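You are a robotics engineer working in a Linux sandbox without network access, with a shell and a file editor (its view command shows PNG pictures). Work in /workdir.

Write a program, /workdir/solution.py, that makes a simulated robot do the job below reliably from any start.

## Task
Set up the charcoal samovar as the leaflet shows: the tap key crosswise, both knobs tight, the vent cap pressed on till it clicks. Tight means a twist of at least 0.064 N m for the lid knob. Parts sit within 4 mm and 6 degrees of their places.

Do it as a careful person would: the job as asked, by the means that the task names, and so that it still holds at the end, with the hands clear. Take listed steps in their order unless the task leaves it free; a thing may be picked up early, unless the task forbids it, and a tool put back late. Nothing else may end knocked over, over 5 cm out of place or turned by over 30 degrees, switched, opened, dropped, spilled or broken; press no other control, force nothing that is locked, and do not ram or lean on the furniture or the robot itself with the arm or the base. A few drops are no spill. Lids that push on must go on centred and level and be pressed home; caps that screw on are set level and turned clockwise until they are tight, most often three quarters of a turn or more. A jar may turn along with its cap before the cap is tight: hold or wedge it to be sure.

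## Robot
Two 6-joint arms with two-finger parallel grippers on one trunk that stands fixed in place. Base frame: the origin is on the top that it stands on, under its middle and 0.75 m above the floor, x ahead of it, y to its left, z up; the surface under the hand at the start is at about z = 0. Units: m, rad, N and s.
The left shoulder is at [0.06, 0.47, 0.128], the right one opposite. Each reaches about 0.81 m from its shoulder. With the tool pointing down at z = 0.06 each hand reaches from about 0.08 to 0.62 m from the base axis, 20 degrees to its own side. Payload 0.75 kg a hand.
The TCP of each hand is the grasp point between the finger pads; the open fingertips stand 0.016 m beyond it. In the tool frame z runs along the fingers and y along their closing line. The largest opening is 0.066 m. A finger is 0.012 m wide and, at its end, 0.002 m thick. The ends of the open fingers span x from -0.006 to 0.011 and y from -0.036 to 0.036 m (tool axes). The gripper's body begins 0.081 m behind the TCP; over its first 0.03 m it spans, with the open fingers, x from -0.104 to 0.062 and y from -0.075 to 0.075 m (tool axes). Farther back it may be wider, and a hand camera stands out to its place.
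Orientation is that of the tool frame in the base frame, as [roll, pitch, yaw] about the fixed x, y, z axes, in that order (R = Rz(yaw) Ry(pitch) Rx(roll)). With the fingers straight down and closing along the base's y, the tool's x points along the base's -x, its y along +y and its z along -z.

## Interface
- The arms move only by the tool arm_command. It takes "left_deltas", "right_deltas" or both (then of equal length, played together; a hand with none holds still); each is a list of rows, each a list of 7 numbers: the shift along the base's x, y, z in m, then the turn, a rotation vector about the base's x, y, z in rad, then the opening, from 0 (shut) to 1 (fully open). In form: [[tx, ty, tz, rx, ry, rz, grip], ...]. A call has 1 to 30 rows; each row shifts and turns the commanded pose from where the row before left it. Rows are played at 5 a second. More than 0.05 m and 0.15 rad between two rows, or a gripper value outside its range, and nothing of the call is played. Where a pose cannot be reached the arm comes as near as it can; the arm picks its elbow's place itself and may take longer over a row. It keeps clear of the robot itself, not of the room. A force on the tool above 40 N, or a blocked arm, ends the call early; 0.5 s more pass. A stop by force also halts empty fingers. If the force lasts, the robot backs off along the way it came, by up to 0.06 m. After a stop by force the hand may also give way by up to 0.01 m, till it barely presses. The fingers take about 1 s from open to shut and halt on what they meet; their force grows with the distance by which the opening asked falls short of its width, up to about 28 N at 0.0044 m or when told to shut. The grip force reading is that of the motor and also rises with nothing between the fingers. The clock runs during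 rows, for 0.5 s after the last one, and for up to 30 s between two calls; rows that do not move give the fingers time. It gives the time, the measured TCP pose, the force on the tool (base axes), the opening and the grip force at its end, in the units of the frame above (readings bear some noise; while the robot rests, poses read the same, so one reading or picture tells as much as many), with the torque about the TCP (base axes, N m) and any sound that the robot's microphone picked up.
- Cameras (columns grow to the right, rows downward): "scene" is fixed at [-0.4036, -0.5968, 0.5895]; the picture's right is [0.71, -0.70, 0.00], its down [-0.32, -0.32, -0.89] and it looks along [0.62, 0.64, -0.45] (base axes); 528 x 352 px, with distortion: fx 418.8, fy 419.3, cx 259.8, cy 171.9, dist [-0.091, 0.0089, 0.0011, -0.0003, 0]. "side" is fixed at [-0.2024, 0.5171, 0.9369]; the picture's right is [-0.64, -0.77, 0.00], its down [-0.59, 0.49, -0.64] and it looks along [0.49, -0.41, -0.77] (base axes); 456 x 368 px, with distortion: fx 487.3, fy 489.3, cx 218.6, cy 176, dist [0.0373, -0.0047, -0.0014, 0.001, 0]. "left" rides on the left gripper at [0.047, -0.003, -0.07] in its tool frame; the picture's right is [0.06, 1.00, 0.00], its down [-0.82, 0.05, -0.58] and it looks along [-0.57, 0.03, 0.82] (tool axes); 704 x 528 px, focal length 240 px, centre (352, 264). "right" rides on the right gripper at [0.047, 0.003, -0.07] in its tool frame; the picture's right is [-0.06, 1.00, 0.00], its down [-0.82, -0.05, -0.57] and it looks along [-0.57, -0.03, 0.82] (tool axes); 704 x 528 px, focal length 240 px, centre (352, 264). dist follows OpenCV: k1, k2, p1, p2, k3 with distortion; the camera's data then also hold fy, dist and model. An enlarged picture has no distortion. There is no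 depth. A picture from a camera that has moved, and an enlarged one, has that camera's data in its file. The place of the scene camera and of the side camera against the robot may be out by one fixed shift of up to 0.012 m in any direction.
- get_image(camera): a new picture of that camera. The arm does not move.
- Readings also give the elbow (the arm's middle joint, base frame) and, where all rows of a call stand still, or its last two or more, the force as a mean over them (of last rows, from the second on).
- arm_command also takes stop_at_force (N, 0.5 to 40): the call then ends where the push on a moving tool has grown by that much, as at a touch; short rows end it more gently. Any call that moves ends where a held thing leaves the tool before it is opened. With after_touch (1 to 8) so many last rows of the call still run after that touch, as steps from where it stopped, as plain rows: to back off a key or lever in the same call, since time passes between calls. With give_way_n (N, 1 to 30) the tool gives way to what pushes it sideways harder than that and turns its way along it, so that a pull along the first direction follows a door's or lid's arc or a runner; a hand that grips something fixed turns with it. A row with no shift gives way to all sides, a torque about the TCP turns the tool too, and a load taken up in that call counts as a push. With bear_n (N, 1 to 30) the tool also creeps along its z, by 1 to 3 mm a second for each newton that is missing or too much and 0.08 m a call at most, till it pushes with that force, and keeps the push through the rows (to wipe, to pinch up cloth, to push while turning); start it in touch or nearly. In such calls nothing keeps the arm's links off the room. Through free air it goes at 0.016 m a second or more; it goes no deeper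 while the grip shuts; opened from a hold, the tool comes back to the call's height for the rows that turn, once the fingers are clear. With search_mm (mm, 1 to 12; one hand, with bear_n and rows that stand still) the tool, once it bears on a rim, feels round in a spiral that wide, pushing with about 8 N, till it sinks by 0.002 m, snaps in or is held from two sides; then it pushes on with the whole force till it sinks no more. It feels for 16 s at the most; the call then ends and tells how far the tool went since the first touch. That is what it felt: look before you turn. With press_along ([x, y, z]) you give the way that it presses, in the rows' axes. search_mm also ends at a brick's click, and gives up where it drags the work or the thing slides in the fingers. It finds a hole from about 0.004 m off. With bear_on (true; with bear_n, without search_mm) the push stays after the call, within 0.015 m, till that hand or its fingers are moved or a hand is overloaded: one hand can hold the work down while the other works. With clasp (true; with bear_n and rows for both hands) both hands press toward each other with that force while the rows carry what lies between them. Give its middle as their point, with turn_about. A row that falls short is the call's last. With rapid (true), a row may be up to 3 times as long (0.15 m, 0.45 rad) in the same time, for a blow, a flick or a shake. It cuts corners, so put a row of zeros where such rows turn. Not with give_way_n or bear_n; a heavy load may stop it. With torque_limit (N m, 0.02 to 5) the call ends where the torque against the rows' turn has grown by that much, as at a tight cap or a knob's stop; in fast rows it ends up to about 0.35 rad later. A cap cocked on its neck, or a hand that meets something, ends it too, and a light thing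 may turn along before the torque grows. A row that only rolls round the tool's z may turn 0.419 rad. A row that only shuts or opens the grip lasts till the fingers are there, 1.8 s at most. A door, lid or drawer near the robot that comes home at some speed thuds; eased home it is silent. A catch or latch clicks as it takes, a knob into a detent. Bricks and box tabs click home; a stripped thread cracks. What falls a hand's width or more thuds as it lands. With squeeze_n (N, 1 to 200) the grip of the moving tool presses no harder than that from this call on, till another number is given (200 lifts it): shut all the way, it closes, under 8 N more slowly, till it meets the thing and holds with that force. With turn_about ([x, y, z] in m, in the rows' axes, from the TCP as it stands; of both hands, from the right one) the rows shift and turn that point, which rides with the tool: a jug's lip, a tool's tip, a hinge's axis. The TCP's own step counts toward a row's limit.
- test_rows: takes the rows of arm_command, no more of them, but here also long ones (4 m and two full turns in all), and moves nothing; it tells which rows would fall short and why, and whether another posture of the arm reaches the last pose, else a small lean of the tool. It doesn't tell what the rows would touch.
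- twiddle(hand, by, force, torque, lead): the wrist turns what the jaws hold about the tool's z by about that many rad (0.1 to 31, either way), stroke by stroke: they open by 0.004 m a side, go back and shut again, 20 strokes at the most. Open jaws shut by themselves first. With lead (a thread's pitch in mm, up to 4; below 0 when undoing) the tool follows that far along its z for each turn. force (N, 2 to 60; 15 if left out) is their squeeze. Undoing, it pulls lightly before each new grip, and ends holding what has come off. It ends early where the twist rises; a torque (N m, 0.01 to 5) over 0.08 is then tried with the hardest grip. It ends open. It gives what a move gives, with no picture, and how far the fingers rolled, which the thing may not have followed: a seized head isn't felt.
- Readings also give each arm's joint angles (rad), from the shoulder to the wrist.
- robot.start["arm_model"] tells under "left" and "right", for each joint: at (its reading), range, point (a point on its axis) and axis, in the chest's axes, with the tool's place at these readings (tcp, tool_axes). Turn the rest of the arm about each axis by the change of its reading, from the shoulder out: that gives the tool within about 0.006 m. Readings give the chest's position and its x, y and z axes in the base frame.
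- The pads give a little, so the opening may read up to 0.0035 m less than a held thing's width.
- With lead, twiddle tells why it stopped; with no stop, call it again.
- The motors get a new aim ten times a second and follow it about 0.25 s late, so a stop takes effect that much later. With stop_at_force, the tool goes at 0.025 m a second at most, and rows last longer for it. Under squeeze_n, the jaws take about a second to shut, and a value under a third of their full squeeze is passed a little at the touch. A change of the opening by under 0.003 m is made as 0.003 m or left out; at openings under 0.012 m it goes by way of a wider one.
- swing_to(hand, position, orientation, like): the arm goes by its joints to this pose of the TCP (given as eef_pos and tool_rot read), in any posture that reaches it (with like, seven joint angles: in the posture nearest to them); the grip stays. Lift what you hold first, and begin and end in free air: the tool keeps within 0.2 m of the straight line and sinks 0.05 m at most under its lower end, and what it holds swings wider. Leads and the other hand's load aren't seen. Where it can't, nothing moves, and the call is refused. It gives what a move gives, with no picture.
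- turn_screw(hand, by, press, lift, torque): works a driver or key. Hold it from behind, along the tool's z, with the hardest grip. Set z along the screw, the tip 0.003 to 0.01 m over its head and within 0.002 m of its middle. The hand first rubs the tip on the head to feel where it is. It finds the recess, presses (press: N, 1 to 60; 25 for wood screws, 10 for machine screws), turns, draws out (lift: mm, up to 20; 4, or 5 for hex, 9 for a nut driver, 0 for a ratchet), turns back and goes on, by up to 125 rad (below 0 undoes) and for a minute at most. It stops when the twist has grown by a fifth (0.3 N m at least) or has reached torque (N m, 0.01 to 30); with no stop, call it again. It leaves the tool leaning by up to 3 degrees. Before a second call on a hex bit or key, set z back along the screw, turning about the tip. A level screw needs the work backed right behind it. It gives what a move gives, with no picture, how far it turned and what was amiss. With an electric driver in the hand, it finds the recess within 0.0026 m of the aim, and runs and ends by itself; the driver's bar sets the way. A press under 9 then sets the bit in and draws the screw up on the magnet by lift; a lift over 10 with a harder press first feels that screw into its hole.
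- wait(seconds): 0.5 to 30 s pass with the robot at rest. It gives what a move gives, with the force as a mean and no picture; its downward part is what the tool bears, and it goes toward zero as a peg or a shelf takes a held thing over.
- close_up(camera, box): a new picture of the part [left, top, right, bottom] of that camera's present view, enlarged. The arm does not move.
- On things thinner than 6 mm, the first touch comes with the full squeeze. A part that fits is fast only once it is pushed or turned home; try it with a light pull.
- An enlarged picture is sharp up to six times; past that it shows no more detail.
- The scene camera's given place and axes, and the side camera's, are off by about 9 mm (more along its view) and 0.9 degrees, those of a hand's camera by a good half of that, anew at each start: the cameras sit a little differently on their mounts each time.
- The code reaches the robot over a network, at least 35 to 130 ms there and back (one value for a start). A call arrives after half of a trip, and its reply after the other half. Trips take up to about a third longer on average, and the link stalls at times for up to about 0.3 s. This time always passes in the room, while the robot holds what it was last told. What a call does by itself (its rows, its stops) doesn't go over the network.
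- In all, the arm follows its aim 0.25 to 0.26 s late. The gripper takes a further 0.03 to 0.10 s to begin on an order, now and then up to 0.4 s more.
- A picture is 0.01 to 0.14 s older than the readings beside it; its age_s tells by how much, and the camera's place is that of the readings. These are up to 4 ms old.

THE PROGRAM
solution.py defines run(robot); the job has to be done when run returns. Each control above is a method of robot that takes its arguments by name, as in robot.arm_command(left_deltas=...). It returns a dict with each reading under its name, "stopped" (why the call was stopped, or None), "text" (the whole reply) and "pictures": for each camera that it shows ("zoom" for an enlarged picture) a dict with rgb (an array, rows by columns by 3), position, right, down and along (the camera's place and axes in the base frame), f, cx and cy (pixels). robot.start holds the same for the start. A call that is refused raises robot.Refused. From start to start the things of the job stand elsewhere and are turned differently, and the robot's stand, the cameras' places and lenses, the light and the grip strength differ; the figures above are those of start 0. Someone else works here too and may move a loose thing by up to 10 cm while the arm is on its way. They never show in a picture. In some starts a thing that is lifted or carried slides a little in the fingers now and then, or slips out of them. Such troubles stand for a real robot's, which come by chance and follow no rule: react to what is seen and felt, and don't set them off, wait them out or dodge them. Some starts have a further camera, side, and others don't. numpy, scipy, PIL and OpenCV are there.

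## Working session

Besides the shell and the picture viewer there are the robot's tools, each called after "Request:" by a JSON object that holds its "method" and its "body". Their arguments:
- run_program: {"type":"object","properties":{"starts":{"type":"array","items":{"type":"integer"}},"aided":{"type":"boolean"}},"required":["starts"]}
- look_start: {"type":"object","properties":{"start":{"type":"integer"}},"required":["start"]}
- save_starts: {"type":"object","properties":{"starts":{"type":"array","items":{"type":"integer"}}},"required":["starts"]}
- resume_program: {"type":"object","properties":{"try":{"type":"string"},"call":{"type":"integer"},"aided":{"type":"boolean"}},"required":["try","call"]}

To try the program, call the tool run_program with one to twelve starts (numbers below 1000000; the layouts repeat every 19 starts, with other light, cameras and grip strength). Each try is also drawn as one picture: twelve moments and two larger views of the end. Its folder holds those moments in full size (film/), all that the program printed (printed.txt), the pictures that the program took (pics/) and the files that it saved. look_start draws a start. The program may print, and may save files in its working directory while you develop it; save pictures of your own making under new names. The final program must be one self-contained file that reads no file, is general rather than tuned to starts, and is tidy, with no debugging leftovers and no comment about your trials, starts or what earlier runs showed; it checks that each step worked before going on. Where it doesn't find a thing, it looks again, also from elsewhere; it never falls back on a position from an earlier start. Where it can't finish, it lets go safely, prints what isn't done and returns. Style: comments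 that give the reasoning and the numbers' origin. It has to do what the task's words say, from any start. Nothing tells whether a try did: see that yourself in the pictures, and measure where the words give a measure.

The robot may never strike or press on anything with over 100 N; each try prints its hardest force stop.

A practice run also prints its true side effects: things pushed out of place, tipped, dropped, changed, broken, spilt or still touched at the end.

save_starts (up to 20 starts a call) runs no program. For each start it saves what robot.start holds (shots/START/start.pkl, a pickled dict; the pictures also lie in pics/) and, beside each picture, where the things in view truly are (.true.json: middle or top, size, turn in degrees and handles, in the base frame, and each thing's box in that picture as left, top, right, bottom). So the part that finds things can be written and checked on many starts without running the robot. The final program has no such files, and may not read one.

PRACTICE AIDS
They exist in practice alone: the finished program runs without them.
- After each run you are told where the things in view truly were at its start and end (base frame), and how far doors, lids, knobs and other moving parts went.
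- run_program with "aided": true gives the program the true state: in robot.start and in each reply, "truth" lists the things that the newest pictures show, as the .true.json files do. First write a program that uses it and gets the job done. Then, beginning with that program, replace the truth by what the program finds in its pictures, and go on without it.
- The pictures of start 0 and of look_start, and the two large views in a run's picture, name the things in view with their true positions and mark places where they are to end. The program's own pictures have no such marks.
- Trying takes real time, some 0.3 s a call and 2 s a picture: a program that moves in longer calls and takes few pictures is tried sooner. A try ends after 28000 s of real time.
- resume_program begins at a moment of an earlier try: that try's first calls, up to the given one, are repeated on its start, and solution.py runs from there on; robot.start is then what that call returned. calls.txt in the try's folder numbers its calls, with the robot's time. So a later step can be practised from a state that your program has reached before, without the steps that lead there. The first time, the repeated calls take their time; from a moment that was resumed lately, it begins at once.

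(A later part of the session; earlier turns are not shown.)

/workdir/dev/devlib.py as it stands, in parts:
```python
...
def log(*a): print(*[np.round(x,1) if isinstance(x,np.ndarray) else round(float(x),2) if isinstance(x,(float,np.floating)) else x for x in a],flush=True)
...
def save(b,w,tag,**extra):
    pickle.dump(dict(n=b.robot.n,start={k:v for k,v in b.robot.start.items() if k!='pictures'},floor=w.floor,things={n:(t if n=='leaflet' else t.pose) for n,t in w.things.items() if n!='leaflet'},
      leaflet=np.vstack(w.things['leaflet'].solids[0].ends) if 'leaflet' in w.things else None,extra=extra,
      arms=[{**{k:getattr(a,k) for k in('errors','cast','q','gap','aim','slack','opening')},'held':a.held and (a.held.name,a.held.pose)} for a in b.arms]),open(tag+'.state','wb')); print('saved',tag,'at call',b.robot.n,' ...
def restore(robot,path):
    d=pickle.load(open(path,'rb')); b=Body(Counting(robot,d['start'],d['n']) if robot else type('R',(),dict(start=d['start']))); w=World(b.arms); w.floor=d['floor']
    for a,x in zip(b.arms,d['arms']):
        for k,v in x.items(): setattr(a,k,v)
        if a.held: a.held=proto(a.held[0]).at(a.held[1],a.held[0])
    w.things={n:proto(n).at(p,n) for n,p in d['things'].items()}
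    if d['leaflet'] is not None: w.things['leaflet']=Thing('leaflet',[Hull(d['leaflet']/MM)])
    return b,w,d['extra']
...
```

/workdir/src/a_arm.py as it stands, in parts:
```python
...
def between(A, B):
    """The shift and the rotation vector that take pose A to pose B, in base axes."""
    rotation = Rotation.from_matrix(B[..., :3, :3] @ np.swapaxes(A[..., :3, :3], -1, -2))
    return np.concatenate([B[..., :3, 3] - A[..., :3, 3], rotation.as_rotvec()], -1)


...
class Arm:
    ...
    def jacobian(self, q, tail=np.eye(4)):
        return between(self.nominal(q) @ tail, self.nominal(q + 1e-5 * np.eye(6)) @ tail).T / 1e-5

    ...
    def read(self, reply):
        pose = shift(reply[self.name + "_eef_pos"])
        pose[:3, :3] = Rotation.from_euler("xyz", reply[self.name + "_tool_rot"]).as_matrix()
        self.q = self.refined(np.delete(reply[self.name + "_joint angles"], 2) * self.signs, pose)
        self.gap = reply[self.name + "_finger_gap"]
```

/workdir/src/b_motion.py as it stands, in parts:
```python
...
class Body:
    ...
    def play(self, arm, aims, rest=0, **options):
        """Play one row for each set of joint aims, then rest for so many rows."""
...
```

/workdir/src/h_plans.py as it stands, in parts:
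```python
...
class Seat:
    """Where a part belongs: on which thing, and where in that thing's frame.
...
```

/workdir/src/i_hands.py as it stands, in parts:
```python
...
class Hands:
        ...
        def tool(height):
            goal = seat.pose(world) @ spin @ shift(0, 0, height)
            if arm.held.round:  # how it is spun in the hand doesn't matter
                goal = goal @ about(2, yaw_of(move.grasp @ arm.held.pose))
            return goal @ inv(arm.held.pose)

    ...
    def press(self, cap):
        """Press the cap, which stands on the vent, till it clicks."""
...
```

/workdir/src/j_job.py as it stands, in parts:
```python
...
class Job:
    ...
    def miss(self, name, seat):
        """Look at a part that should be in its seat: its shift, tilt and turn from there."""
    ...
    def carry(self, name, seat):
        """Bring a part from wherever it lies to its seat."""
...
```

```bash
cd /workdir; cat src/h_*.py src/i_*.py src/j_*.py
```

```text
# ---------------------------------------------------------------- choosing grasps

LIFT = 0.035  # a part first goes straight up by this much: the key's stem clears its stand


class Seat:
    """Where a part belongs: on which thing, and where in that thing's frame.

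    The last depth of the way down leads it in. All parts stand parallel to the samovar.
    """

    def __init__(self, base, offset, depth):
        self.base, self.offset, self.depth = base, offset, depth
        self.rise = depth + 0.012

    def pose(self, world):
        samovar = world.things[SAMOVAR.name].pose
        return shift(apply(world.things[self.base].pose, self.offset) - samovar[:3, 3]) @ samovar


class Grasps:
    """All ways to hold a part with the closing line across its axis.

    Each is the tool's pose in the part's frame. Those of one group differ only by a turn of the
    part that leaves it looking the same, so a part taken with one may be set down with another.
    """

    def __init__(self, part):
        self.part, rows = part, []
        bearings = np.arange(0, 360, 15)
        for grip, (height, width, allowed) in enumerate(part.grips):
            fingers = np.vstack([points + [0, side * width * MM / 2, 0]
                                 for points, side in zip(World.FINGER_POINTS, (1, -1))])
            # The pads' middle line is 2.5 mm off the TCP. Deep grips are firmer, shallow ones reach lower.
            for lean, depth, bearing in itertools.product(range(-105, 106, 5), (7, 10, 13), allowed or bearings):
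                pose = (about(2, bearing * DEG) @ shift(0, 0, height * MM) @ about(1, lean * DEG) @ DOWN
                        @ shift(-2.5 * MM, 0, -depth * MM))
                if part.at(inv(pose)).distance(fingers).min() > -0.6 * MM:
                    rows.append((pose, width * MM, abs(lean) / 45 + (depth - 7) / 8,
                                 hash((grip, lean, depth, bearing % part.symmetry))))
        self.poses, self.widths, self.costs, self.groups = map(np.array, zip(*rows))


class Station:
    """A place where an arm takes a part or sets it down, and what each grasp costs there."""

    BACK = 0.035  # the hand comes and goes along its fingers by this much

    def __init__(self, world, arm, grasps, pose, rise):
        self.world, self.arm, self.grasps, self.pose = world, arm, grasps, pose
        self.rise = rise  # the part goes up or comes down by this much
        tools = pose @ grasps.poses
        self.qs = arm.solve(np.array([tools, tools @ shift(0, 0, -0.01), tools @ shift(0, 0, -self.BACK),
                                      shift(0, 0, rise) @ tools]))
        # Corrections need some travel left in every joint, and most of all in the elbow.
        spare = np.minimum(self.qs - arm.low, arm.high - self.qs).min(0)
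        rough = (4 * np.maximum(0, 0.25 - spare)).sum(1)
        self.rough = np.where(abs(self.qs - self.qs[0]).max((0, 2)) < 0.7, rough, np.inf)
        self.known = {}

    def best(self, members):
        """The least cost among these grasps of one group, the grasp, and the gap to open to."""
        members = members[np.isfinite(self.rough[members])]
        key = self.grasps.groups[members[0]]
            self.known[key] = self.weigh(members)

    def weigh(self, members):
        world, arm, part = self.world, self.arm, self.grasps.part
        width, options = self.grasps.widths[members[0]], []
        about_it = world.imagine(part.at(self.pose))
        for gap in sorted({min(FULL_GAP, width + extra) for extra in (0.008, 0.016, 0.03)}):
            room = about_it.clearance(arm, self.qs[:3, members].reshape(-1, 6), gap, alone=True).reshape(3, -1)
            free = (room > [[1.2 * MM], [1.5 * MM], [1.5 * MM]]).all(0)
            members, room = members[free], room[:, free]
            options += zip(self.rough[members] + tightness(room).sum(0), members, itertools.repeat(gap))
            if not len(members):
                break
        for cost, k, gap in sorted(options)[:6]:
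            held = part.at(inv(self.grasps.poses[k]))
            if not self.rise or world.clearance(arm, self.qs[3, k], width, held, [part.name], True)[0] > 4 * MM:
                return cost, k, gap
        return np.inf, None, None


def tightness(room):
    return 3 * MM / (room + 1 * MM)


class Move:
    """One carry of a part: the arm, the part in the tool frame, where it goes, the gaps at both ends."""

    def __init__(self, cost, start, end, taken, put):
        grasps = start.grasps
        self.cost, self.arm, self.width = cost, start.arm, grasps.widths[taken[1]]
        self.grasp = grasps.poses[taken[1]]
        self.goal = end.pose @ grasps.poses[put[1]] @ inv(self.grasp)
        self.origin, self.gaps = start.pose, (taken[2], put[2])


def best_move(starts, ends):
    """The cheapest carry from one station to the other (given for each arm), or None."""
    best = None
    for start, end in zip(starts, ends):
        grasps = start.grasps
        groups = [np.flatnonzero(grasps.groups == group) for group in np.intersect1d(
            *[grasps.groups[np.isfinite(station.rough)] for station in (start, end)])]
        bounds = [grasps.costs[g[0]] + start.rough[g].min() + end.rough[g].min()
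                  + 5 * tightness(min(0.012, (FULL_GAP - grasps.widths[g[0]]) / 2)) for g in groups]
        found = 0
        for k in np.argsort(bounds):
            if best and (bounds[k] > best.cost or found > 12):
                break
            put = end.best(groups[k])
            taken = start.best(groups[k]) if np.isfinite(put[0]) else put
            cost = grasps.costs[groups[k][0]] + taken[0] + put[0]
            found += np.isfinite(cost)
            if cost < (best.cost if best else np.inf):
                best = Move(cost, start, end, taken, put)
    return best


def plan(world, part, goal, rise):
    """The next carry on the part's way to its goal, and whether it gets it there.

    If no grasp fits both ends, the part is first stood on a free spot of the board.
    """
    grasps = Grasps(part)

    def stations(pose, rise):
        return [Station(world, arm, grasps, pose, rise) for arm in world.arms]

    starts, ends = stations(part.pose, LIFT), stations(goal, rise)
    move = best_move(starts, ends)
    if move:
        return move, True
    board, options = world.things["board"], []
    foot = part.solids[0].outline[part.solids[0].outline[:, 1] == 0, 0].max()
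    skin = part.skin(part.radius / 6)
    for _ in range(150):
        spot = (board.pose @ shift(*world.random.uniform(-1, 1, 2) * (BOARD_HALF - foot - 0.012), 0)
                @ about(2, world.random.uniform(-np.pi, np.pi)))
        if min(thing.distance(apply(spot, skin)).min() for thing in world.blinds(part.name)) > 0.025:
            there = stations(spot, LIFT)
            onward = best_move(there, ends)
            move = onward and best_move(starts, there)
            if move:
                options.append((move.cost + onward.cost + 3 * np.linalg.norm(spot[:3, 3] - part.middle), move))
            if len(options) == 5:
                break
    if not options:
        raise Trouble(f"no grasp takes the {part.name} to its place")
    return min(options, key=lambda option: option[0])[1], False


def plumb(arm, point):
    """Joint angles that put the TCP at a point, pointing down as steeply as the arm's reach allows."""
    toward = unit((arm.shoulder - point) * [1, 1, 0])
    for lean in np.arange(0, 25, 0.5) * DEG:
        q = arm.solve(shift(point) @ turn(lean * np.cross(UP, toward)) @ about(2, np.arctan2(-toward[1], -toward[0])) @ DOWN)
        if q[2] > arm.low[2] + 0.1:
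            return q
    raise Trouble(f"the {arm.name} arm can't reach there from above")


def handle_grasp(world, arm):
    """The arm's grasp of the samovar by the nearer handle, and its gap. It leaves the room above the lid free."""
    place = shift(-0.03, 0.104 * np.sign(arm.shoulder[1]), 0.152) @ about(1, np.pi / 2)
    grasps, pose = Grasps(HANDLE), world.things["samovar"].pose @ place
    station = Station(world, arm, grasps, pose, 0)
    station.rough += 5 * np.linalg.norm((place @ grasps.poses)[:, :3, 2] - [0, -np.sign(place[1, 3]), -0.4], axis=1)
    _, k, gap = station.weigh(np.argsort(station.rough)[:min(300, np.isfinite(station.rough).sum())])
    if k is None:
        raise Trouble(f"the {arm.name} hand has no room at the samovar's handle")
    return place @ grasps.poses[k], gap


def stroke_range(world, arm, knob):
    """The widest range of the wrist's roll in which fingers round the knob pass the chimney and all else."""
    rolls = np.arange(-2.6, 2.61, 0.1)
    qs = np.c_[np.tile(plumb(arm, apply(knob.pose, [0, 0, 0.03]))[:5], (len(rolls), 1)), rolls]
    free = world.clearance(arm, qs, 0.031, without=[knob.name]) > 3.5 * MM
    runs = [run for run in np.split(rolls[free], np.flatnonzero(np.diff(rolls[free]) > 0.15) + 1) if len(run) > 7]
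    if not runs:
        raise Trouble(f"the {arm.name} hand has no room to turn the {knob.name}")
    return max(runs, key=lambda run: len(run) - 3 * abs(run.mean()))[[0, -1]]


# ---------------------------------------------------------------- taking and setting down

class Hands:
    """Takes parts, sets them down, screws and presses them, all by sight."""

    def __init__(self, body, world, eyes):
        self.body, self.world, self.eyes = body, world, eyes

    def reach(self, arm, pose):
        """Go to a tool pose by a clear way."""
        q = arm.solve(pose)
        if not np.isfinite(q).all():
            raise Trouble(f"the {arm.name} arm can't reach there")
        self.eyes.go(arm, q, rest=2)

    def sight(self, arm, part):
        """The part as this arm's own camera sees it from close by: what is left of the arm's errors drops out."""
        view = self.eyes.picture(arm, framed([part]))
        others = self.world.blinds(part.name)
        seen = fit(part, [view], others, (3, 2, 1), doubt=(0.7 * MM, 0.5 * DEG))
        log(' sight', part.name, between(part.pose, seen.pose) * 1e3, agreement(seen, [view], others).mean())
        if agreement(seen, [view], others).mean() < 0.35:
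            keep([view], [seen])
            raise Trouble(f"the {part.name} is no longer where it was")
        return seen

    def clasp(self, arm, part, grasp, gap):
        """Close the fingers on a part. Returns it, with its pose in the tool frame."""
        body, back = self.body, shift(0, 0, -Station.BACK)
        body.grip(arm, gap)
        self.reach(arm, part.pose @ grasp @ back)
        body.settle(arm, part.pose @ grasp @ back)
        part = self.sight(arm, part)
        if not body.glide(arm, part.pose @ grasp):
            raise Trouble(f"the fingers met something on their way to the {part.name}")
        body.settle(arm, part.pose @ grasp)
        log(' at', between(arm.tool(), part.pose @ grasp) * 1e3)
        held = inv(arm.tool()) @ part.pose
        body.grip(arm, 0)
        log(' gap', arm.gap * 1e3)
        return part.at(shift(0, -apply(held, part.centre)[1], 0) @ held)  # the jaws centre it

    def withdraw(self, arm, gap):
        """Open the fingers and draw them back."""
        if arm.held:
            self.world.things[arm.held.name] = arm.held.at(arm.tool() @ arm.held.pose)
            arm.held = None
        self.body.grip(arm, gap)
        self.body.glide(arm, arm.tool() @ shift(0, 0, -Station.BACK), last=5 * MM)

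    def take(self, part, move):
        body, arm = self.body, move.arm
        self.eyes.park(body.other(arm))
        held = self.clasp(arm, part, move.grasp, move.gaps[0])
        if not -5 * MM < arm.gap - move.width < 2 * MM:
            raise Trouble(f"the {part.name} wasn't gripped")
        arm.held = held
        del self.world.things[part.name]
        body.glide(arm, shift(0, 0, LIFT) @ arm.tool(), held.pose, last=6 * MM)

    def measure(self, arm, seat, rises):
        """See, with both hands' cameras, how the part sits in the fingers and where its seat is."""
        other = self.body.other(arm)
        part = arm.held.at(arm.tool() @ arm.held.pose)
        shown = [part, part.at(seat.pose(self.world))]
        own = self.eyes.picture(arm, framed(shown))
        views = [own] + self.eyes.look(shown, rises, [other], [own])
        self.eyes.park(other)
        seen, merit = self.eyes.locate(part, seat.base, views)
        if merit < 0.35:
            raise Trouble(f"the {part.name} isn't in the hand as it should be")
        arm.held = seen.at(inv(arm.tool()) @ seen.pose)

    def put(self, move, seat):
        """Set the held part down in its seat, and let go only once it is seen to be in."""
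        body, world, arm = self.body, self.world, move.arm
        spin = inv(seat.pose(world)) @ move.goal

        def tool(height):
            goal = seat.pose(world) @ spin @ shift(0, 0, height)
            if arm.held.round:  # how it is spun in the hand doesn't matter
                goal = goal @ about(2, yaw_of(move.grasp @ arm.held.pose))
            return goal @ inv(arm.held.pose)

        self.reach(arm, tool(seat.rise))
        for _ in range(3):
            body.settle(arm, tool(seat.depth + 0.007), arm.held.pose)
            self.measure(arm, seat, (20, 20))
            body.settle(arm, tool(seat.depth + 0.004), arm.held.pose)
            log(' hover', between(arm.tool() @ arm.held.pose, tool(seat.depth + 0.004) @ arm.held.pose) * 1e3)
            there = body.glide(arm, tool(-0.001), arm.held.pose, stride=3 * MM)
            log(' down', there, between(arm.tool() @ arm.held.pose, tool(0) @ arm.held.pose) * 1e3)
            self.measure(arm, seat, (20,))
            miss = between(seat.pose(world), arm.tool() @ arm.held.pose)
            log(' miss', miss * 1e3)
            if miss[2] < np.clip(0.4 * seat.depth, 2 * MM, 4 * MM) and np.hypot(*miss[:2]) < 3.5 * MM:
                return self.withdraw(arm, move.gaps[1])
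            body.glide(arm, shift(0, 0, seat.depth + 0.007 - miss[2]) @ arm.tool(), arm.held.pose, last=4 * MM)
        raise Trouble(f"the {arm.held.name} doesn't go in")

    def steady(self, part):
        """Have one hand hold the samovar's handle; returns the other arm, which is nearer to the part.

        The samovar is light and tall: 1.5 N sideways at its lid tip it over.
        """
        worker, holder = sorted(self.body.arms, key=lambda arm: np.linalg.norm(arm.shoulder - part.middle))
        self.eyes.park(worker)
        self.clasp(holder, self.world.things[SAMOVAR.name], *handle_grasp(self.world, holder))
        if not 0.011 < holder.gap < 0.019:
            raise Trouble("the samovar's handle wasn't gripped")
        return worker

    def hover(self, arm, part, height, roll):
        """Point the open hand down at a part on the lid from above. Returns the joint angles that
        put the TCP at this height over its underside."""
        def posture(part, height):
            return np.r_[plumb(arm, apply(part.pose, [0, 0, height]))[:5], roll]

        self.body.grip(arm, 0.04)
        self.eyes.go(arm, posture(part, height + 0.025), rest=2)
        self.body.settle(arm, arm.tool(posture(part, height + 0.025)))
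        return posture(self.sight(arm, part), height)

    def rise(self, arm):
        q = np.r_[plumb(arm, arm.tool()[:3, 3] + 0.028 * UP)[:5], arm.q[5]]
        self.body.glide(arm, arm.tool(q), last=5 * MM)

    def screw(self, knob):
        """Turn a knob that stands on its stud till it is tight."""
        body, arm = self.body, self.steady(knob)
        low, high = stroke_range(self.world, arm, knob)
        q = self.hover(arm, knob, 0.032, (low + high) / 2)
        body.glide(arm, arm.tool(q))

        def stroke(first, last, pace, twist):
            body.grip(arm, 0.031)
            body.roll(arm, first)
            body.settle(arm, arm.tool(np.r_[q[:5], first]))
            if not 0.02 < body.grip(arm, 0) < 0.027:
                raise Trouble(f"the {knob.name} isn't between the fingers")
            stopped = body.roll(arm, last, pace, torque_limit=twist)
            log('  stroke', arm.q[5] - first, body.reply[arm.name + '_ft_torque'][2], stopped and stopped[-60:], between(arm.tool(q), arm.tool())[:3] * 1e3)
            return stopped

        # The knob runs freely for four turns. Its twist rises over the last half radian, to 0.1 N m,
        # and then it stops dead; the pads slip at 0.2 N m, before the thread comes to harm.
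        turned, tight = 0, False
        while not tight and turned < 40:
            stopped = stroke(low, high, 0.1, 0.05)
            turned += max(arm.q[5] - low, 1)
            tight = stopped and stroke((low + high) / 2 - 0.3, (low + high) / 2 + 0.3, 0.025, 0.12)
        body.grip(arm, 0.036)
        self.rise(arm)
        self.withdraw(body.other(arm), 0.04)
        if not tight:
            raise Trouble(f"the {knob.name} doesn't get tight")

    def press(self, cap):
        """Press the cap, which stands on the vent, till it clicks."""
        body, arm = self.body, self.steady(cap)
        top = 0.022 + 0.016  # the TCP's height with the fingertips on the cap
        q = self.hover(arm, cap, top, plumb(arm, cap.middle)[5])
        body.grip(arm, 0)
        body.glide(arm, arm.tool(q) @ shift(-2.5 * MM, 0, -3 * MM))
        body.settle(arm, arm.tool(q) @ shift(-2.5 * MM, 0, -3 * MM))
        body.glide(arm, arm.tool(q) @ shift(-2.5 * MM, 0, 0))
        touch, first = arm.aim, arm.tool()
        for force in range(3, 36, 3):
            # The joints are springs: this much more aim gives a push that is straight down.
            aim = touch + arm.jacobian(arm.q)[:3].T @ (-force * UP) / arm.STIFFNESS
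            stopped = body.play(arm, [aim], rest=3)
            log('  press', force, stopped, body.reply[arm.name + '_contact_force'], between(first, arm.tool()) * 1e3, (arm.aim - arm.q) * 1e3, body.reply['text'].split('1.0]]')[-1].strip())
            clicked = "click" in body.reply["text"]
            if stopped or clicked or np.linalg.norm(between(first, arm.tool())[:3]) > 0.014:
                break
        body.play(arm, np.linspace(arm.aim, touch, 5)[1:], rest=1)
        self.rise(arm)
        self.withdraw(body.other(arm), 0.04)
        if not clicked:
            raise Trouble("the vent cap doesn't click")


# ---------------------------------------------------------------- the job

KNOBS = [KNOB.at(np.eye(4), "first knob"), KNOB.at(np.eye(4), "second knob")]


class Job:
    """The leaflet's steps, each checked by sight before the next begins."""

    def __init__(self, body, world):
        self.body, self.world = body, world
        self.eyes = Eyes(body, world)
        self.hands = Hands(body, world, self.eyes)

    def miss(self, name, seat):
        """Look at a part that should be in its seat: its shift, tilt and turn from there."""
        world = self.world
        part = world.things[name]
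        views = self.eyes.look([part], (40, 25, 25), [min(self.body.arms, key=lambda arm: np.linalg.norm(arm.shoulder - part.middle))])
        seen, merit = self.eyes.locate(part, seat.base, views)
        if merit < SURE:
            raise Trouble(f"the {name} isn't seen in its place")
        world.things[name] = seen
        miss = inv(seat.pose(world)) @ seen.pose
        turned = 0 if part.round else wrap(yaw_of(miss) * 360 / part.symmetry) * part.symmetry / 360
        log('check', name, miss[:3, 3] * 1e3, tilt_of(miss) / DEG, turned / DEG)
        return miss[:3, 3], tilt_of(miss), turned

    def carry(self, name, seat):
        """Bring a part from wherever it lies to its seat."""
        world, final = self.world, False
        while not final:
            part = self.eyes.find(name)
            move, final = plan(world, part, seat.pose(world), seat.rise)
            log(name, move.arm.name, final, move.cost, 'lean', np.arccos(-move.grasp[2, 2]) / DEG, np.array(move.gaps) * 1e3)
            self.hands.take(part, move)
            self.hands.put(move, seat if final else Seat(BOARD.name, (inv(world.things[BOARD.name].pose) @ move.goal)[:3, 3], 0))
```

```bash
cd /workdir; cat solution.py dev/devlib.py dev/draw.py dev/show.py dev/plantest.py; cat mont.py
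```

```text
import sys; sys.path.insert(0,'/workdir/dev')
from devlib import *
def run(robot):
    b,w,_=restore(robot,'/workdir/runs/017_start0/knob1set.state'); j=Job(b,w); h=j.hands
    h.screw(w.things['first knob']); j.miss('first knob',Seat('ring lid',(0,-STUD,.011),0)); j.miss('ring lid',Seat('samovar',(0,0,.179),0)); save(b,w,'knob1')
    s=Seat('ring lid',(0,STUD,.0145),.007); j.carry('second knob',s); j.miss('second knob',s); save(b,w,'knob2set')
    h.screw(w.things['second knob']); j.miss('second knob',Seat('ring lid',(0,STUD,.011),0)); j.miss('ring lid',Seat('samovar',(0,0,.179),0)); save(b,w,'knob2')
    s=Seat('ring lid',(-VENT,0,.014),.0063); j.carry('vent cap',s); j.miss('vent cap',s); save(b,w,'capset')
import glob
for _f in sorted(glob.glob('/workdir/src/*.py')): exec(compile(open(_f).read(),_f,'exec'))
np.set_printoptions(precision=2,suppress=True,linewidth=200)
import pickle,os,sys,time
def save_views(views,path):
    pickle.dump([dict(arm=v.arm.name,rgb=v.rgb,focal=v.focal,centre=v.centre,q=v.q,post=[(a.name,q,g) for a,q,g in v.postures],errors={a.name:a.errors for a,_,_ in v.postures}) for v in views],open(path,'wb'))
def load_views(path,s=0):
    st=pickle.load(open(f'/workdir/shots/{s%19}/start.pkl','rb')); A={n:Arm(n,st) for n in('left','right')}; out=[]
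    for d in pickle.load(open(path,'rb')):
        for n in A: A[n].errors=d['errors'][n]
        v=View.__new__(View); v.arm=A[d['arm']]; v.rgb,v.focal,v.centre,v.q=d['rgb'],d['focal'],d['centre'],d['q']; v.postures=[(A[n],q,g) for n,q,g in d['post']]
        v.smooth=cv2.GaussianBlur(v.rgb,(0,0),.8); v.place(); out.append(v)
    return list(A.values()),out
def truth(s):
    import json
    T={}
    for f in glob.glob(f'/workdir/shots/{s%19}/pics/*.true.json'):
        d=json.load(open(f))
        for t in (d if isinstance(d,list) else d['things']): T[(t['name'],tuple(t['centre']))]=t
    return list(T.values())
def recast(arms,views):
    for arm in arms:
        grey=np.log(np.median([v.smooth[400:460,150:200] for v in views if v.arm is arm],(0,1,2))+8); arm.cast=grey-grey.mean()
NAMES={'samovar':'charcoal samovar','tap key':'tap key','ring lid':'ring lid','knob':'lid knob','vent cap':'steam vent cap','crown':'samovar crown','teapot':'small teapot','teapot lid':'small teapot lid'}
def versus(t,T,off=0):
    n=NAMES[t.name.replace('left ','').replace('right ','').replace('second ','').replace('first ','')]; sk=t.skin(.003); c=apply(t.pose,(sk.min(0)+sk.max(0))/2)-off
    b=min([x for x in T if x['name']==n],key=lambda x:np.linalg.norm(x['centre']-c)); return (c-b['centre'])*1e3,round(tilt_of(t.pose)/DEG),b['tilt'],round(wrap(yaw_of(t.pose)-(b['yaw']+90)*DEG)/DEG)
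PARTS=dict(lid=LID,crown=CROWN,pot=POT,potlid=POT_LID,key=KEY,knob1=KNOB,knob2=KNOB,cap=CAP,samovar=SAMOVAR,board=BOARD)
PROTO={t.name:t for t in (SAMOVAR,BOARD,STAND,KEY,LID,KNOB,CAP,CROWN,POT,POT_LID)}
def proto(n): return PROTO['knob' if 'knob' in n else n]
def log(*a): print(*[np.round(x,1) if isinstance(x,np.ndarray) else round(float(x),2) if isinstance(x,(float,np.floating)) else x for x in a],flush=True)
_K=[0]
def keep(views,things):
    _K[0]+=1; save_views(views,f'k{_K[0]}.pkl'); pickle.dump(([(t.name,t.pose) for t in things],[v.pose for v in views]),open(f'k{_K[0]}t.pkl','wb'))
class Counting:
    def __init__(s,robot,start=None,n=0): s._r=robot; s.start=start or robot.start; s.n=n; s.Refused=robot.Refused
    def __getattr__(s,k):
        f=getattr(s._r,k)
        def g(**a):
            r=f(**a); s.n+=1; return r
        return g
def save(b,w,tag,**extra):
    pickle.dump(dict(n=b.robot.n,start={k:v for k,v in b.robot.start.items() if k!='pictures'},floor=w.floor,things={n:(t if n=='leaflet' else t.pose) for n,t in w.things.items() if n!='leaflet'},
      leaflet=np.vstack(w.things['leaflet'].solids[0].ends) if 'leaflet' in w.things else None,extra=extra,
      arms=[{**{k:getattr(a,k) for k in('errors','cast','q','gap','aim','slack','opening')},'held':a.held and (a.held.name,a.held.pose)} for a in b.arms]),open(tag+'.state','wb')); print('saved',tag,'at call',b.robot.n,'t',b.reply['time_s'],flush=True)
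def restore(robot,path):
    d=pickle.load(open(path,'rb')); b=Body(Counting(robot,d['start'],d['n']) if robot else type('R',(),dict(start=d['start']))); w=World(b.arms); w.floor=d['floor']
    for a,x in zip(b.arms,d['arms']):
        for k,v in x.items(): setattr(a,k,v)
        if a.held: a.held=proto(a.held[0]).at(a.held[1],a.held[0])
    w.things={n:proto(n).at(p,n) for n,p in d['things'].items()}
    if d['leaflet'] is not None: w.things['leaflet']=Thing('leaflet',[Hull(d['leaflet']/MM)])
    return b,w,d['extra']
def pic_views(run,nums,arms,gap=.066):
    """views rebuilt from a run's pictures (other arm taken as parked)"""
    import json
    from PIL import Image
    out=[]
    for n in nums:
        f=glob.glob(f'{run}/pics/{n:03d}_*.png')[0]; d=json.load(open(f[:-3]+'json')); d=d.get('camera',d) if isinstance(d.get('camera'),dict) else d
        p=dict(d,rgb=np.array(Image.open(f).convert('RGB'))); C=np.eye(4); C[:3]=np.transpose([p[k] for k in("right","down","along","position")])
        name=[x for x in('left','right') if x in os.path.basename(f) or x==d.get('of') or x==d.get('camera') or x in str(d.get('name',''))]
        best=None
        for a in arms:
            if name and a.name not in name: continue
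            z=copy.copy(a); z.errors=np.zeros(17); z.low=z.low-.19; z.high=z.high+.06; q=z.solve(C@inv(Arm.CAMERA[a.name]))
            if np.isfinite(q).all() and (best is None or np.linalg.norm(a.shoulder-C[:3,3])<np.linalg.norm(best[0].shoulder-C[:3,3])): best=(a,q)
        a,q=best; o=arms[a is arms[0]]; a.q=q; a.gap=gap; o.q=Eyes.REST*o.mirror; out.append(View(a,o,p))
    return out
def pic_numbers(run,kind): return sorted(int(os.path.basename(f)[:3]) for k in kind for f in glob.glob(f'{run}/pics/*_{k}.png') if not os.path.basename(f).startswith('000'))
from devlib import *
sys.path.insert(0,'/workdir')
from mont import mont
def overlay(v,things,others=(),col=(0,255,0),hands=False,up=1,sp=None):
    im=v.rgb.copy()
    if up!=1: im=cv2.resize(im,None,fx=up,fy=up,interpolation=cv2.INTER_CUBIC)
    for t in things:
        eye=apply(inv(t.pose),v.eye); sc=v.project(t.middle)[1]*up
        P=apply(t.pose,np.vstack([s.edges(eye,sp or min(9/sc,.005))[0] for s in t.solids])); P=P[v.sees(P,[*things,*others])]
        for u in (v.project(P)[0]+.5)*up-.5: cv2.circle(im,tuple(np.rint(u*16).astype(int)),14,col,-1,cv2.LINE_AA,4)
    if hands:
        for t in v.arms:
            P=apply(t.pose,t.skin(.002)); u,s=v.project(P)
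            for u in (u[v.shows(u)&(s<v.focal/.01)]+.5)*up-.5: cv2.circle(im,tuple(np.rint(u*16).astype(int)),14,(255,0,255),-1,cv2.LINE_AA,4)
    return im
def side(v,t,ra,rb,res=.1,grid=5,over=True):
    """rectify on the plane through the thing's axis that faces the camera (mm)"""
    e=apply(inv(t.pose),v.eye); a=unit(np.array([-e[1],e[0],0]))
    u=np.arange(ra[0],ra[1],res); w=np.arange(rb[1],rb[0],-res)
    P=apply(t.pose,(u[None,:,None]*a+w[:,None,None]*UP)*MM); im=cv2.remap(v.rgb,v.project(P)[0].astype(np.float32),None,cv2.INTER_CUBIC)
    ov=im.copy()
    for g in np.arange(np.ceil(ra[0]/grid),ra[1]/grid)*grid:
        k=int(round((g-ra[0])/res)); cv2.line(ov,(k,0),(k,len(w)),(0,255,255),1); cv2.putText(im,'%d'%g,(k+1,10),0,.35,(0,255,0))
    for g in np.arange(np.ceil(rb[0]/grid),rb[1]/grid)*grid:
        k=int(round((rb[1]-g)/res)); cv2.line(ov,(0,k),(len(u),k),(0,255,255),1); cv2.putText(im,'%d'%g,(1,k-1),0,.35,(0,255,0))
    return cv2.addWeighted(im,.75,ov,.25,0)
def plane(v,pose,a,bb,ra,rb,res=.2,grid=10):
    u=np.arange(ra[0],ra[1],res); w=np.arange(rb[1],rb[0],-res)
    P=apply(pose,(u[None,:,None]*np.array(a)+w[:,None,None]*np.array(bb))*MM); im=cv2.remap(v.rgb,v.project(P)[0].astype(np.float32),None,cv2.INTER_CUBIC); ov=im.copy()
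    for g in np.arange(np.ceil(ra[0]/grid),ra[1]/grid)*grid:
        k=int(round((g-ra[0])/res)); cv2.line(ov,(k,0),(k,len(w)),(0,255,255),1); cv2.putText(im,'%d'%g,(k+1,10),0,.35,(0,255,0))
    for g in np.arange(np.ceil(rb[0]/grid),rb[1]/grid)*grid:
        k=int(round((rb[1]-g)/res)); cv2.line(ov,(0,k),(len(u),k),(0,255,255),1); cv2.putText(im,'%d'%g,(1,k-1),0,.35,(0,255,0))
    return cv2.addWeighted(im,.75,ov,.25,0)
import sys; sys.path.insert(0,'/workdir/dev')
from draw import *
run=sys.argv[1]; ims=[]
for k in sys.argv[4:]:
    arms,V=load_views(f'{run}/k{k}.pkl'); T,P=pickle.load(open(f'{run}/k{k}t.pkl','rb')); T=[proto(n).at(p,n) for n,p in T]
    for v,p in zip(V,P): v.pose=p; v.eye=p[:3,3]; ims.append(overlay(v,T) if sys.argv[3]!='0' else v.rgb)
mont(ims,'v/a.png',int(sys.argv[2]),min(1,2.2/int(sys.argv[2])))
import sys; sys.path.insert(0,'/workdir/dev')
from draw import *
np.set_printoptions(precision=0)
def world_of(s):
    st=pickle.load(open(f'/workdir/shots/{s}/start.pkl','rb')); arms=[Arm(n,st) for n in('left','right')]; w=World(arms); T=truth(s); k=0
    for a in arms: a.q=Eyes.REST*a.mirror
    c=[t for t in T if t['name']=='charcoal samovar'][0]['centre']; S=shift(c[0]+.041,c[1],.008)
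    for t in (SAMOVAR.at(S),BOARD.at(S@shift(-.035,0,0)),STAND.at(S@shift(-.035,0,0))): w.things[t.name]=t
    for P in (KEY,LID,KNOB,CAP,CROWN,POT,POT_LID):
        for i,t in enumerate([t for t in T if t['name']==NAMES[P.name]]):
            R=about(2,(t['yaw']+90)*DEG)@about(1,t['tilt']*DEG) if t['tilt']>60 or P.round else about(2,(t['yaw']+90)*DEG)
            sk=P.skin(.003); p=shift(t['centre'])@R@shift(-(sk.min(0)+sk.max(0))/2); n=P.name+(str(i) if P is KNOB else '')
            z=apply(p,sk); low=min(z[:,2].min(),w.things['board'].distance(z).min()); w.things[n]=P.at(shift(0,0,-low)@p,n)
    l=[t for t in T if 'leaflet' in t['name']][0]['centre']; x,y=l[0]*1e3,l[1]*1e3
    w.things['leaflet']=Thing('leaflet',[Hull([(x+dx,y+dy,z) for dy in(-215,215) for dx,z in((-97,0),(97,0),(30,270),(97,270))])])
    return w,S
if __name__=='__main__':
  for s in map(int,sys.argv[1:]):
    print('\n',s,end=' '); w,S=world_of(s); L=S@shift(0,0,.179)
    for n,g,rise,lean in (('tap key',S@shift(-SOCKET,0,.094),.035,180),('ring lid',L,.058,60),('knob0',L@shift(0,STUD,.011),.022,180),('knob1',L@shift(0,-STUD,.011),.022,180),('vent cap',L@shift(-VENT,0,.011),.02,180),('crown',S@shift(0,0,.2077),.038,60),('teapot',S@shift(0,0,.2397),.018,60),('teapot lid',S@shift(0,0,.308),.018,60)):
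        if n not in w.things: continue
        o=[]; t0=time.time()
        try:
          for k in range(3):
            m,final=plan(w,w.things[n],g,rise,lean*DEG+1e-3); w.things[n]=w.things[n].at(m.goal)
            o.append(f"{m.arm.name[0]}{np.arccos(-m.grasp[2,2])/DEG:.0f}/{m.cost:.1f}"+('' if final else f' at {m.goal[:2,3]*1e3}'))
            if final: break
        except Trouble as e: o.append('NONE'); w.things[n]=w.things[n].at(g)
        print(n[-6:],'>'.join(o),'%.0fs'%(time.time()-t0),end='; ',flush=True)
import sys
from PIL import Image, ImageDraw
def mont(files,out,cols=3,scale=1.0,rot=0,label=True):
    ims=[Image.open(f).convert('RGB') if isinstance(f,str) else Image.fromarray(f) for f in files]
    if rot: ims=[i.rotate(rot) for i in ims]
    ims=[i.resize((int(i.width*scale),int(i.height*scale)),Image.LANCZOS) if scale!=1 else i for i in ims]
    w=max(i.width for i in ims);h=max(i.height for i in ims)
    rows=(len(ims)+cols-1)//cols
    W=Image.new('RGB',(w*cols,h*rows))
    for j,i in enumerate(ims):
        W.paste(i,(w*(j%cols),h*(j//cols)))
        if label: ImageDraw.Draw(W).text((w*(j%cols)+3,h*(j//cols)+3),files[j].split('/')[-1] if isinstance(files[j],str) else str(j),fill=(0,255,0))
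    W.save(out)
if __name__=='__main__':
    mont(sys.argv[5:],sys.argv[1],int(sys.argv[2]),float(sys.argv[3]),int(sys.argv[4]))
```

```bash
cd /workdir; cat > solution.py <<'E'
import sys; sys.path.insert(0,'/workdir/dev')
from devlib import *
def run(robot):
    b,w,_=restore(robot,'/workdir/runs/026_start0/capset.state'); j=Job(b,w); h=j.hands
    try: h.press(w.things['vent cap'])
    except Trouble as e: print(e)
    j.miss('vent cap',Seat('ring lid',(-VENT,0,.011),0)); j.miss('ring lid',Seat('samovar',(0,0,.179),0)); save(b,w,'cap')
E
```

```text
(no output)
```

Request:
{"method": "resume_program", "body": {"try": "026_start0", "call": 990}}

```text
start 0: the program ran to its end; ended at 2051 s after 71 calls; force stops 0; side effects: none; picture: runs/027_start0/film.png
truly, at the start (base frame, m): tap key middle [0.225, 0.125, 0.039], turned -117.0 degrees; ring lid middle [0.335, 0.197, 0.023], turned -90.0 degrees; samovar crown middle [0.198, 0.25, 0.028], turned -17.0 degrees; small teapot middle [0.359, -0.255, 0.046], turned 51.0 degrees; small teapot lid middle [0.169, -0.298, 0.024], turned -36.0 degrees; lid knob middle [0.223, -0.223, 0.021], turned -19.0 degrees; lid knob middle [0.145, -0.211, 0.021], turned 110.0 degrees; steam vent cap middle [0.118, 0.107, 0.01], turned -134.0 degrees; charcoal samovar middle [0.269, -0.025, 0.125], turned -90.0 degrees; tea board middle [0.275, -0.025, 0.017], turned -90.0 degrees; charcoal samovar leaflet middle [0.539, 0.28, 0.133], turned -91.0 degrees
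truly, at the end (base frame, m): tap key middle [0.192, -0.028, 0.131], turned -91.0 degrees; ring lid middle [0.311, -0.026, 0.202], turned -99.0 degrees; samovar crown middle [0.2, 0.249, 0.028], turned -17.0 degrees; small teapot middle [0.362, -0.26, 0.046], turned 65.0 degrees; small teapot lid middle [0.17, -0.299, 0.024], turned -36.0 degrees; lid knob middle [0.319, 0.027, 0.214], turned 149.0 degrees; lid knob middle [0.302, -0.079, 0.214], turned -98.0 degrees; steam vent cap middle [0.259, -0.018, 0.21], turned 171.0 degrees; charcoal samovar middle [0.271, -0.026, 0.125], turned -89.0 degrees; tea board middle [0.276, -0.026, 0.017], turned -90.0 degrees; charcoal samovar leaflet middle [0.539, 0.28, 0.133], turned -91.0 degrees
 sight samovar [ 0.3 -0.8 -0.3 -7.8  0.9  2.6] 0.53
 at [ -0.4   0.4   1.4  -3.9   0.4 -13.6]
 gap 15.6
 sight vent cap [ 0.1  0.5 -0.2 -2.3  0.7 -0. ] 0.77
  press 3 None [4.9, 11.5, 4.3] [ 0.8 -0.3 -0.1 -1.1 -3.  -4. ] [ -6.3 -21.7   2.7  14.6   1.3   1.2] 
  press 6 None [4.8, 9.7, 5.9] [ 0.6 -0.9 -0.7 -4.  -1.9 -4. ] [ -6.3 -15.1   2.7  14.6   1.5   1.2] 
  press 9 None [7.0, 18.8, 13.2] [ 0.4 -1.1 -1.2 -6.3 -0.9 -4. ] [-6.4 -9.8  5.6 14.5  0.5  1.2] 
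  press 12 None [-3.0, -6.9, -1.8] [ -0.2  -2.5  -1.  -12.7   1.3  -4. ] [-6.5 -3.4  8.9 14.7 -6.3  1.2] 
  press 15 None [2.0, 4.4, 9.4] [ -0.2  -2.5  -1.1 -13.5  -0.4  -4. ] [-7.3  1.9 12.8 16.6 -6.5  0.9] 
  press 18 None [8.0, 17.6, 20.5] [ -0.2  -2.6  -1.2 -10.4  -1.6  -4. ] [-7.2 12.7  7.3 17.   1.2  1. ] 
  press 21 None [-5.1, -12.5, -0.3] [ -0.2  -2.7  -1.2 -11.9   0.4  -4. ] [-6.5 16.3 14.4 15.5 -1.7  1.3] 
  press 24 None [5.4, 15.2, 23.8] [ -0.2  -2.8  -1.3 -11.7   0.   -4. ] [-6.7 23.3 15.5 15.  -0.1  1.2] 
  press 27 None [-3.0, -9.9, 7.3] [ -0.2  -2.7  -1.3 -12.4  -0.7  -4. ] [-7.2 27.9 21.3 16.  -1.1  1. ] 
  press 30 None [5.2, 11.1, 27.8] [ -0.2  -2.7  -1.4 -12.4  -0.9  -4. ] [-7.3 33.3 25.3 16.5 -0.9  1. ] 
  press 33 None [-3.6, -8.5, 11.5] [ -0.3  -2.8  -1.4 -13.2  -0.5  -4. ] [-7.4 39.  29.  16.5 -1.4  0.9] 
the vent cap doesn't click
 locate vent cap [ 0.4 -0.5  0.1 -5.4  2.5 -0. ] 0.87 base 0.86
check vent cap [-0.6 -0.3  1.3] 0.07 0.0
 locate ring lid [  0.3   0.4   0.    4.4  -0.8 -82.5] 0.61 base 0.53
check ring lid [-0.6  0.2  1.2] 0.77 -15.12
saved cap at call 1061 t 2050.9
```

```bash
cd /workdir; ls runs/027_start0 runs/027_start0/film; tail -n 75 runs/027_start0/calls.txt | cut -c1-220 | head -80; grep -il click runs/*/calls.txt runs/*/printed.txt
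```

```text
runs/027_start0:
calls.txt
cap.state
film
film.png
k1.pkl
k1t.pkl
k2.pkl
k2t.pkl
pics
printed.txt
solution.py

runs/027_start0/film:
00_864s.png
01_958s.png
02_1009s.png
03_1127s.png
04_1187s.png
05_1321s.png
06_1391s.png
07_1543s.png
08_1626s.png
09_1803s.png
10_1903s.png
11_2051s.png
987 1919.0 s arm_command
988 1919.1 s close_up
989 1921.9 s arm_command
990 1922.0 s close_up
991 1926.6 s arm_command
992 1929.1 s arm_command
993 1936.0 s arm_command
994 1942.5 s arm_command
995 1945.9 s arm_command
996 1947.5 s arm_command
997 1948.8 s arm_command
998 1950.2 s arm_command
999 1951.4 s arm_command
1000 1952.6 s arm_command
1001 1953.8 s arm_command
1002 1954.9 s arm_command
1003 1956.1 s arm_command
1004 1956.2 s close_up
1005 1957.9 s arm_command
1006 1959.2 s arm_command
1007 1960.4 s arm_command
1008 1961.6 s arm_command
1009 1962.8 s arm_command
1010 1964.0 s arm_command
1011 1965.1 s arm_command
1012 1966.3 s arm_command
1013 1967.5 s arm_command
1014 1969.0 s arm_command
1015 1970.2 s arm_command
1016 1974.4 s arm_command
1017 1975.8 s arm_command
1018 1975.9 s close_up
1019 1977.7 s arm_command
1020 1979.0 s arm_command
1021 1980.2 s arm_command
1022 1981.4 s arm_command
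1023 1982.6 s arm_command
1024 1983.7 s arm_command
1025 1985.1 s arm_command
1026 1986.3 s arm_command
1027 1987.5 s arm_command
1028 1988.6 s arm_command
1029 1990.0 s arm_command
1030 1991.4 s arm_command
1031 1992.7 s arm_command
1032 1994.1 s arm_command
1033 1995.5 s arm_command
1034 1996.8 s arm_command
1035 1998.2 s arm_command
1036 1999.6 s arm_command
1037 2001.0 s arm_command
1038 2002.3 s arm_command
1039 2003.7 s arm_command
1040 2005.3 s arm_command
1041 2006.9 s arm_command
1042 2008.2 s arm_command
1043 2009.4 s arm_command
1044 2010.6 s arm_command
1045 2012.2 s arm_command
1046 2013.7 s arm_command
1047 2015.1 s arm_command
1048 2016.2 s arm_command
1049 2017.4 s arm_command
1050 2022.3 s arm_command
1051 2022.4 s close_up
1052 2028.7 s arm_command
1053 2028.7 s close_up
1054 2033.1 s arm_command
1055 2033.1 s close_up
1056 2038.2 s arm_command
1057 2038.2 s close_up
1058 2045.7 s arm_command
1059 2045.8 s close_up
1060 2050.9 s arm_command
1061 2050.9 s close_up
runs/027_start0/printed.txt
```

View /workdir/runs/027_start0/film.png

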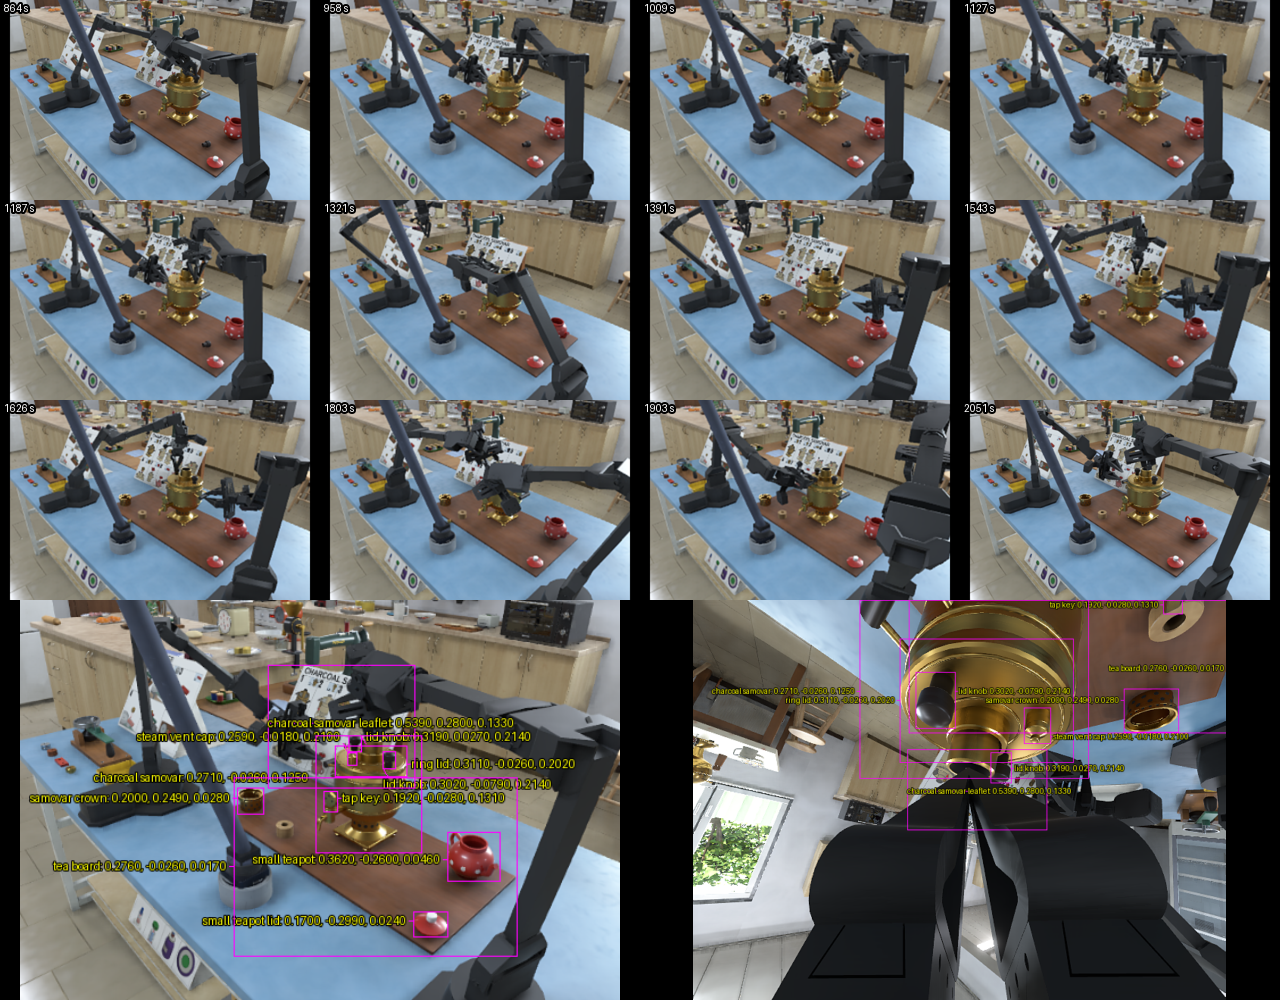

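```bash
cd /workdir; python3 - <<'E'
import re
s=open('dev/devlib.py').read()
s=s.replace("""            r=f(**a); s.n+=1; return r
""","""            r=f(**a); s.n+=1
            if k not in('close_up','get_image'):
                t=r.get('text','').split('1.0]]')[-1].strip()
                if t and 'twist' not in t and 'torque' not in t: print('   #',s.n,k,t[:160].replace('\\n',' | '),flush=True)
            return r
""")
open('dev/devlib.py','w').write(s)
s=open('src/i_hands.py').read()
old=s[s.index("        touch, first = arm.aim, arm.tool()"):s.index("        body.play(arm, np.linspace(arm.aim, touch, 5)")]
new='''        touch, first = arm.aim, arm.tool()
        for force in range(3, 46, 3):
            # The joints are springs: this much more aim gives a push that is straight down.
            torque = arm.jacobian(arm.q)[:3].T @ (-force * UP)
            aim = arm.q + torque / arm.STIFFNESS + np.tanh(torque / arm.STIFFNESS / arm.STICTION * 4) * arm.STICTION
            stopped = body.play(arm, [aim], rest=3)
            W = np.r_[body.reply[arm.name + '_contact_force'], body.reply[arm.name + '_ft_torque']]
            log('  press', force, stopped, W[:3], between(first, arm.tool())[:3] * 1e3, (arm.aim - arm.q) * 1e3, -arm.jacobian(arm.q).T @ W * 10)
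            clicked = "click" in body.reply["text"]
            if stopped or clicked or np.linalg.norm(between(first, arm.tool())[:3]) > 0.014:
                break
        log(arm.q, body.reply['text'])
'''
open('src/i_hands.py','w').write(s.replace(old,new))
E
cat > solution.py <<'E'
import sys; sys.path.insert(0,'/workdir/dev')
from devlib import *
def run(robot):
    b,w,_=restore(robot,'/workdir/runs/026_start0/knob2.state'); j=Job(b,w); h=j.hands
    s=Seat('ring lid',(-VENT,0,.0135),.0063); j.carry('vent cap',s); j.miss('vent cap',s); save(b,w,'capset')
    try: h.press(w.things['vent cap'])
    except Trouble as e: print(e)
    j.miss('vent cap',Seat('ring lid',(-VENT,0,.011),0));  save(b,w,'cap')
E
```

```text
(no output)
```

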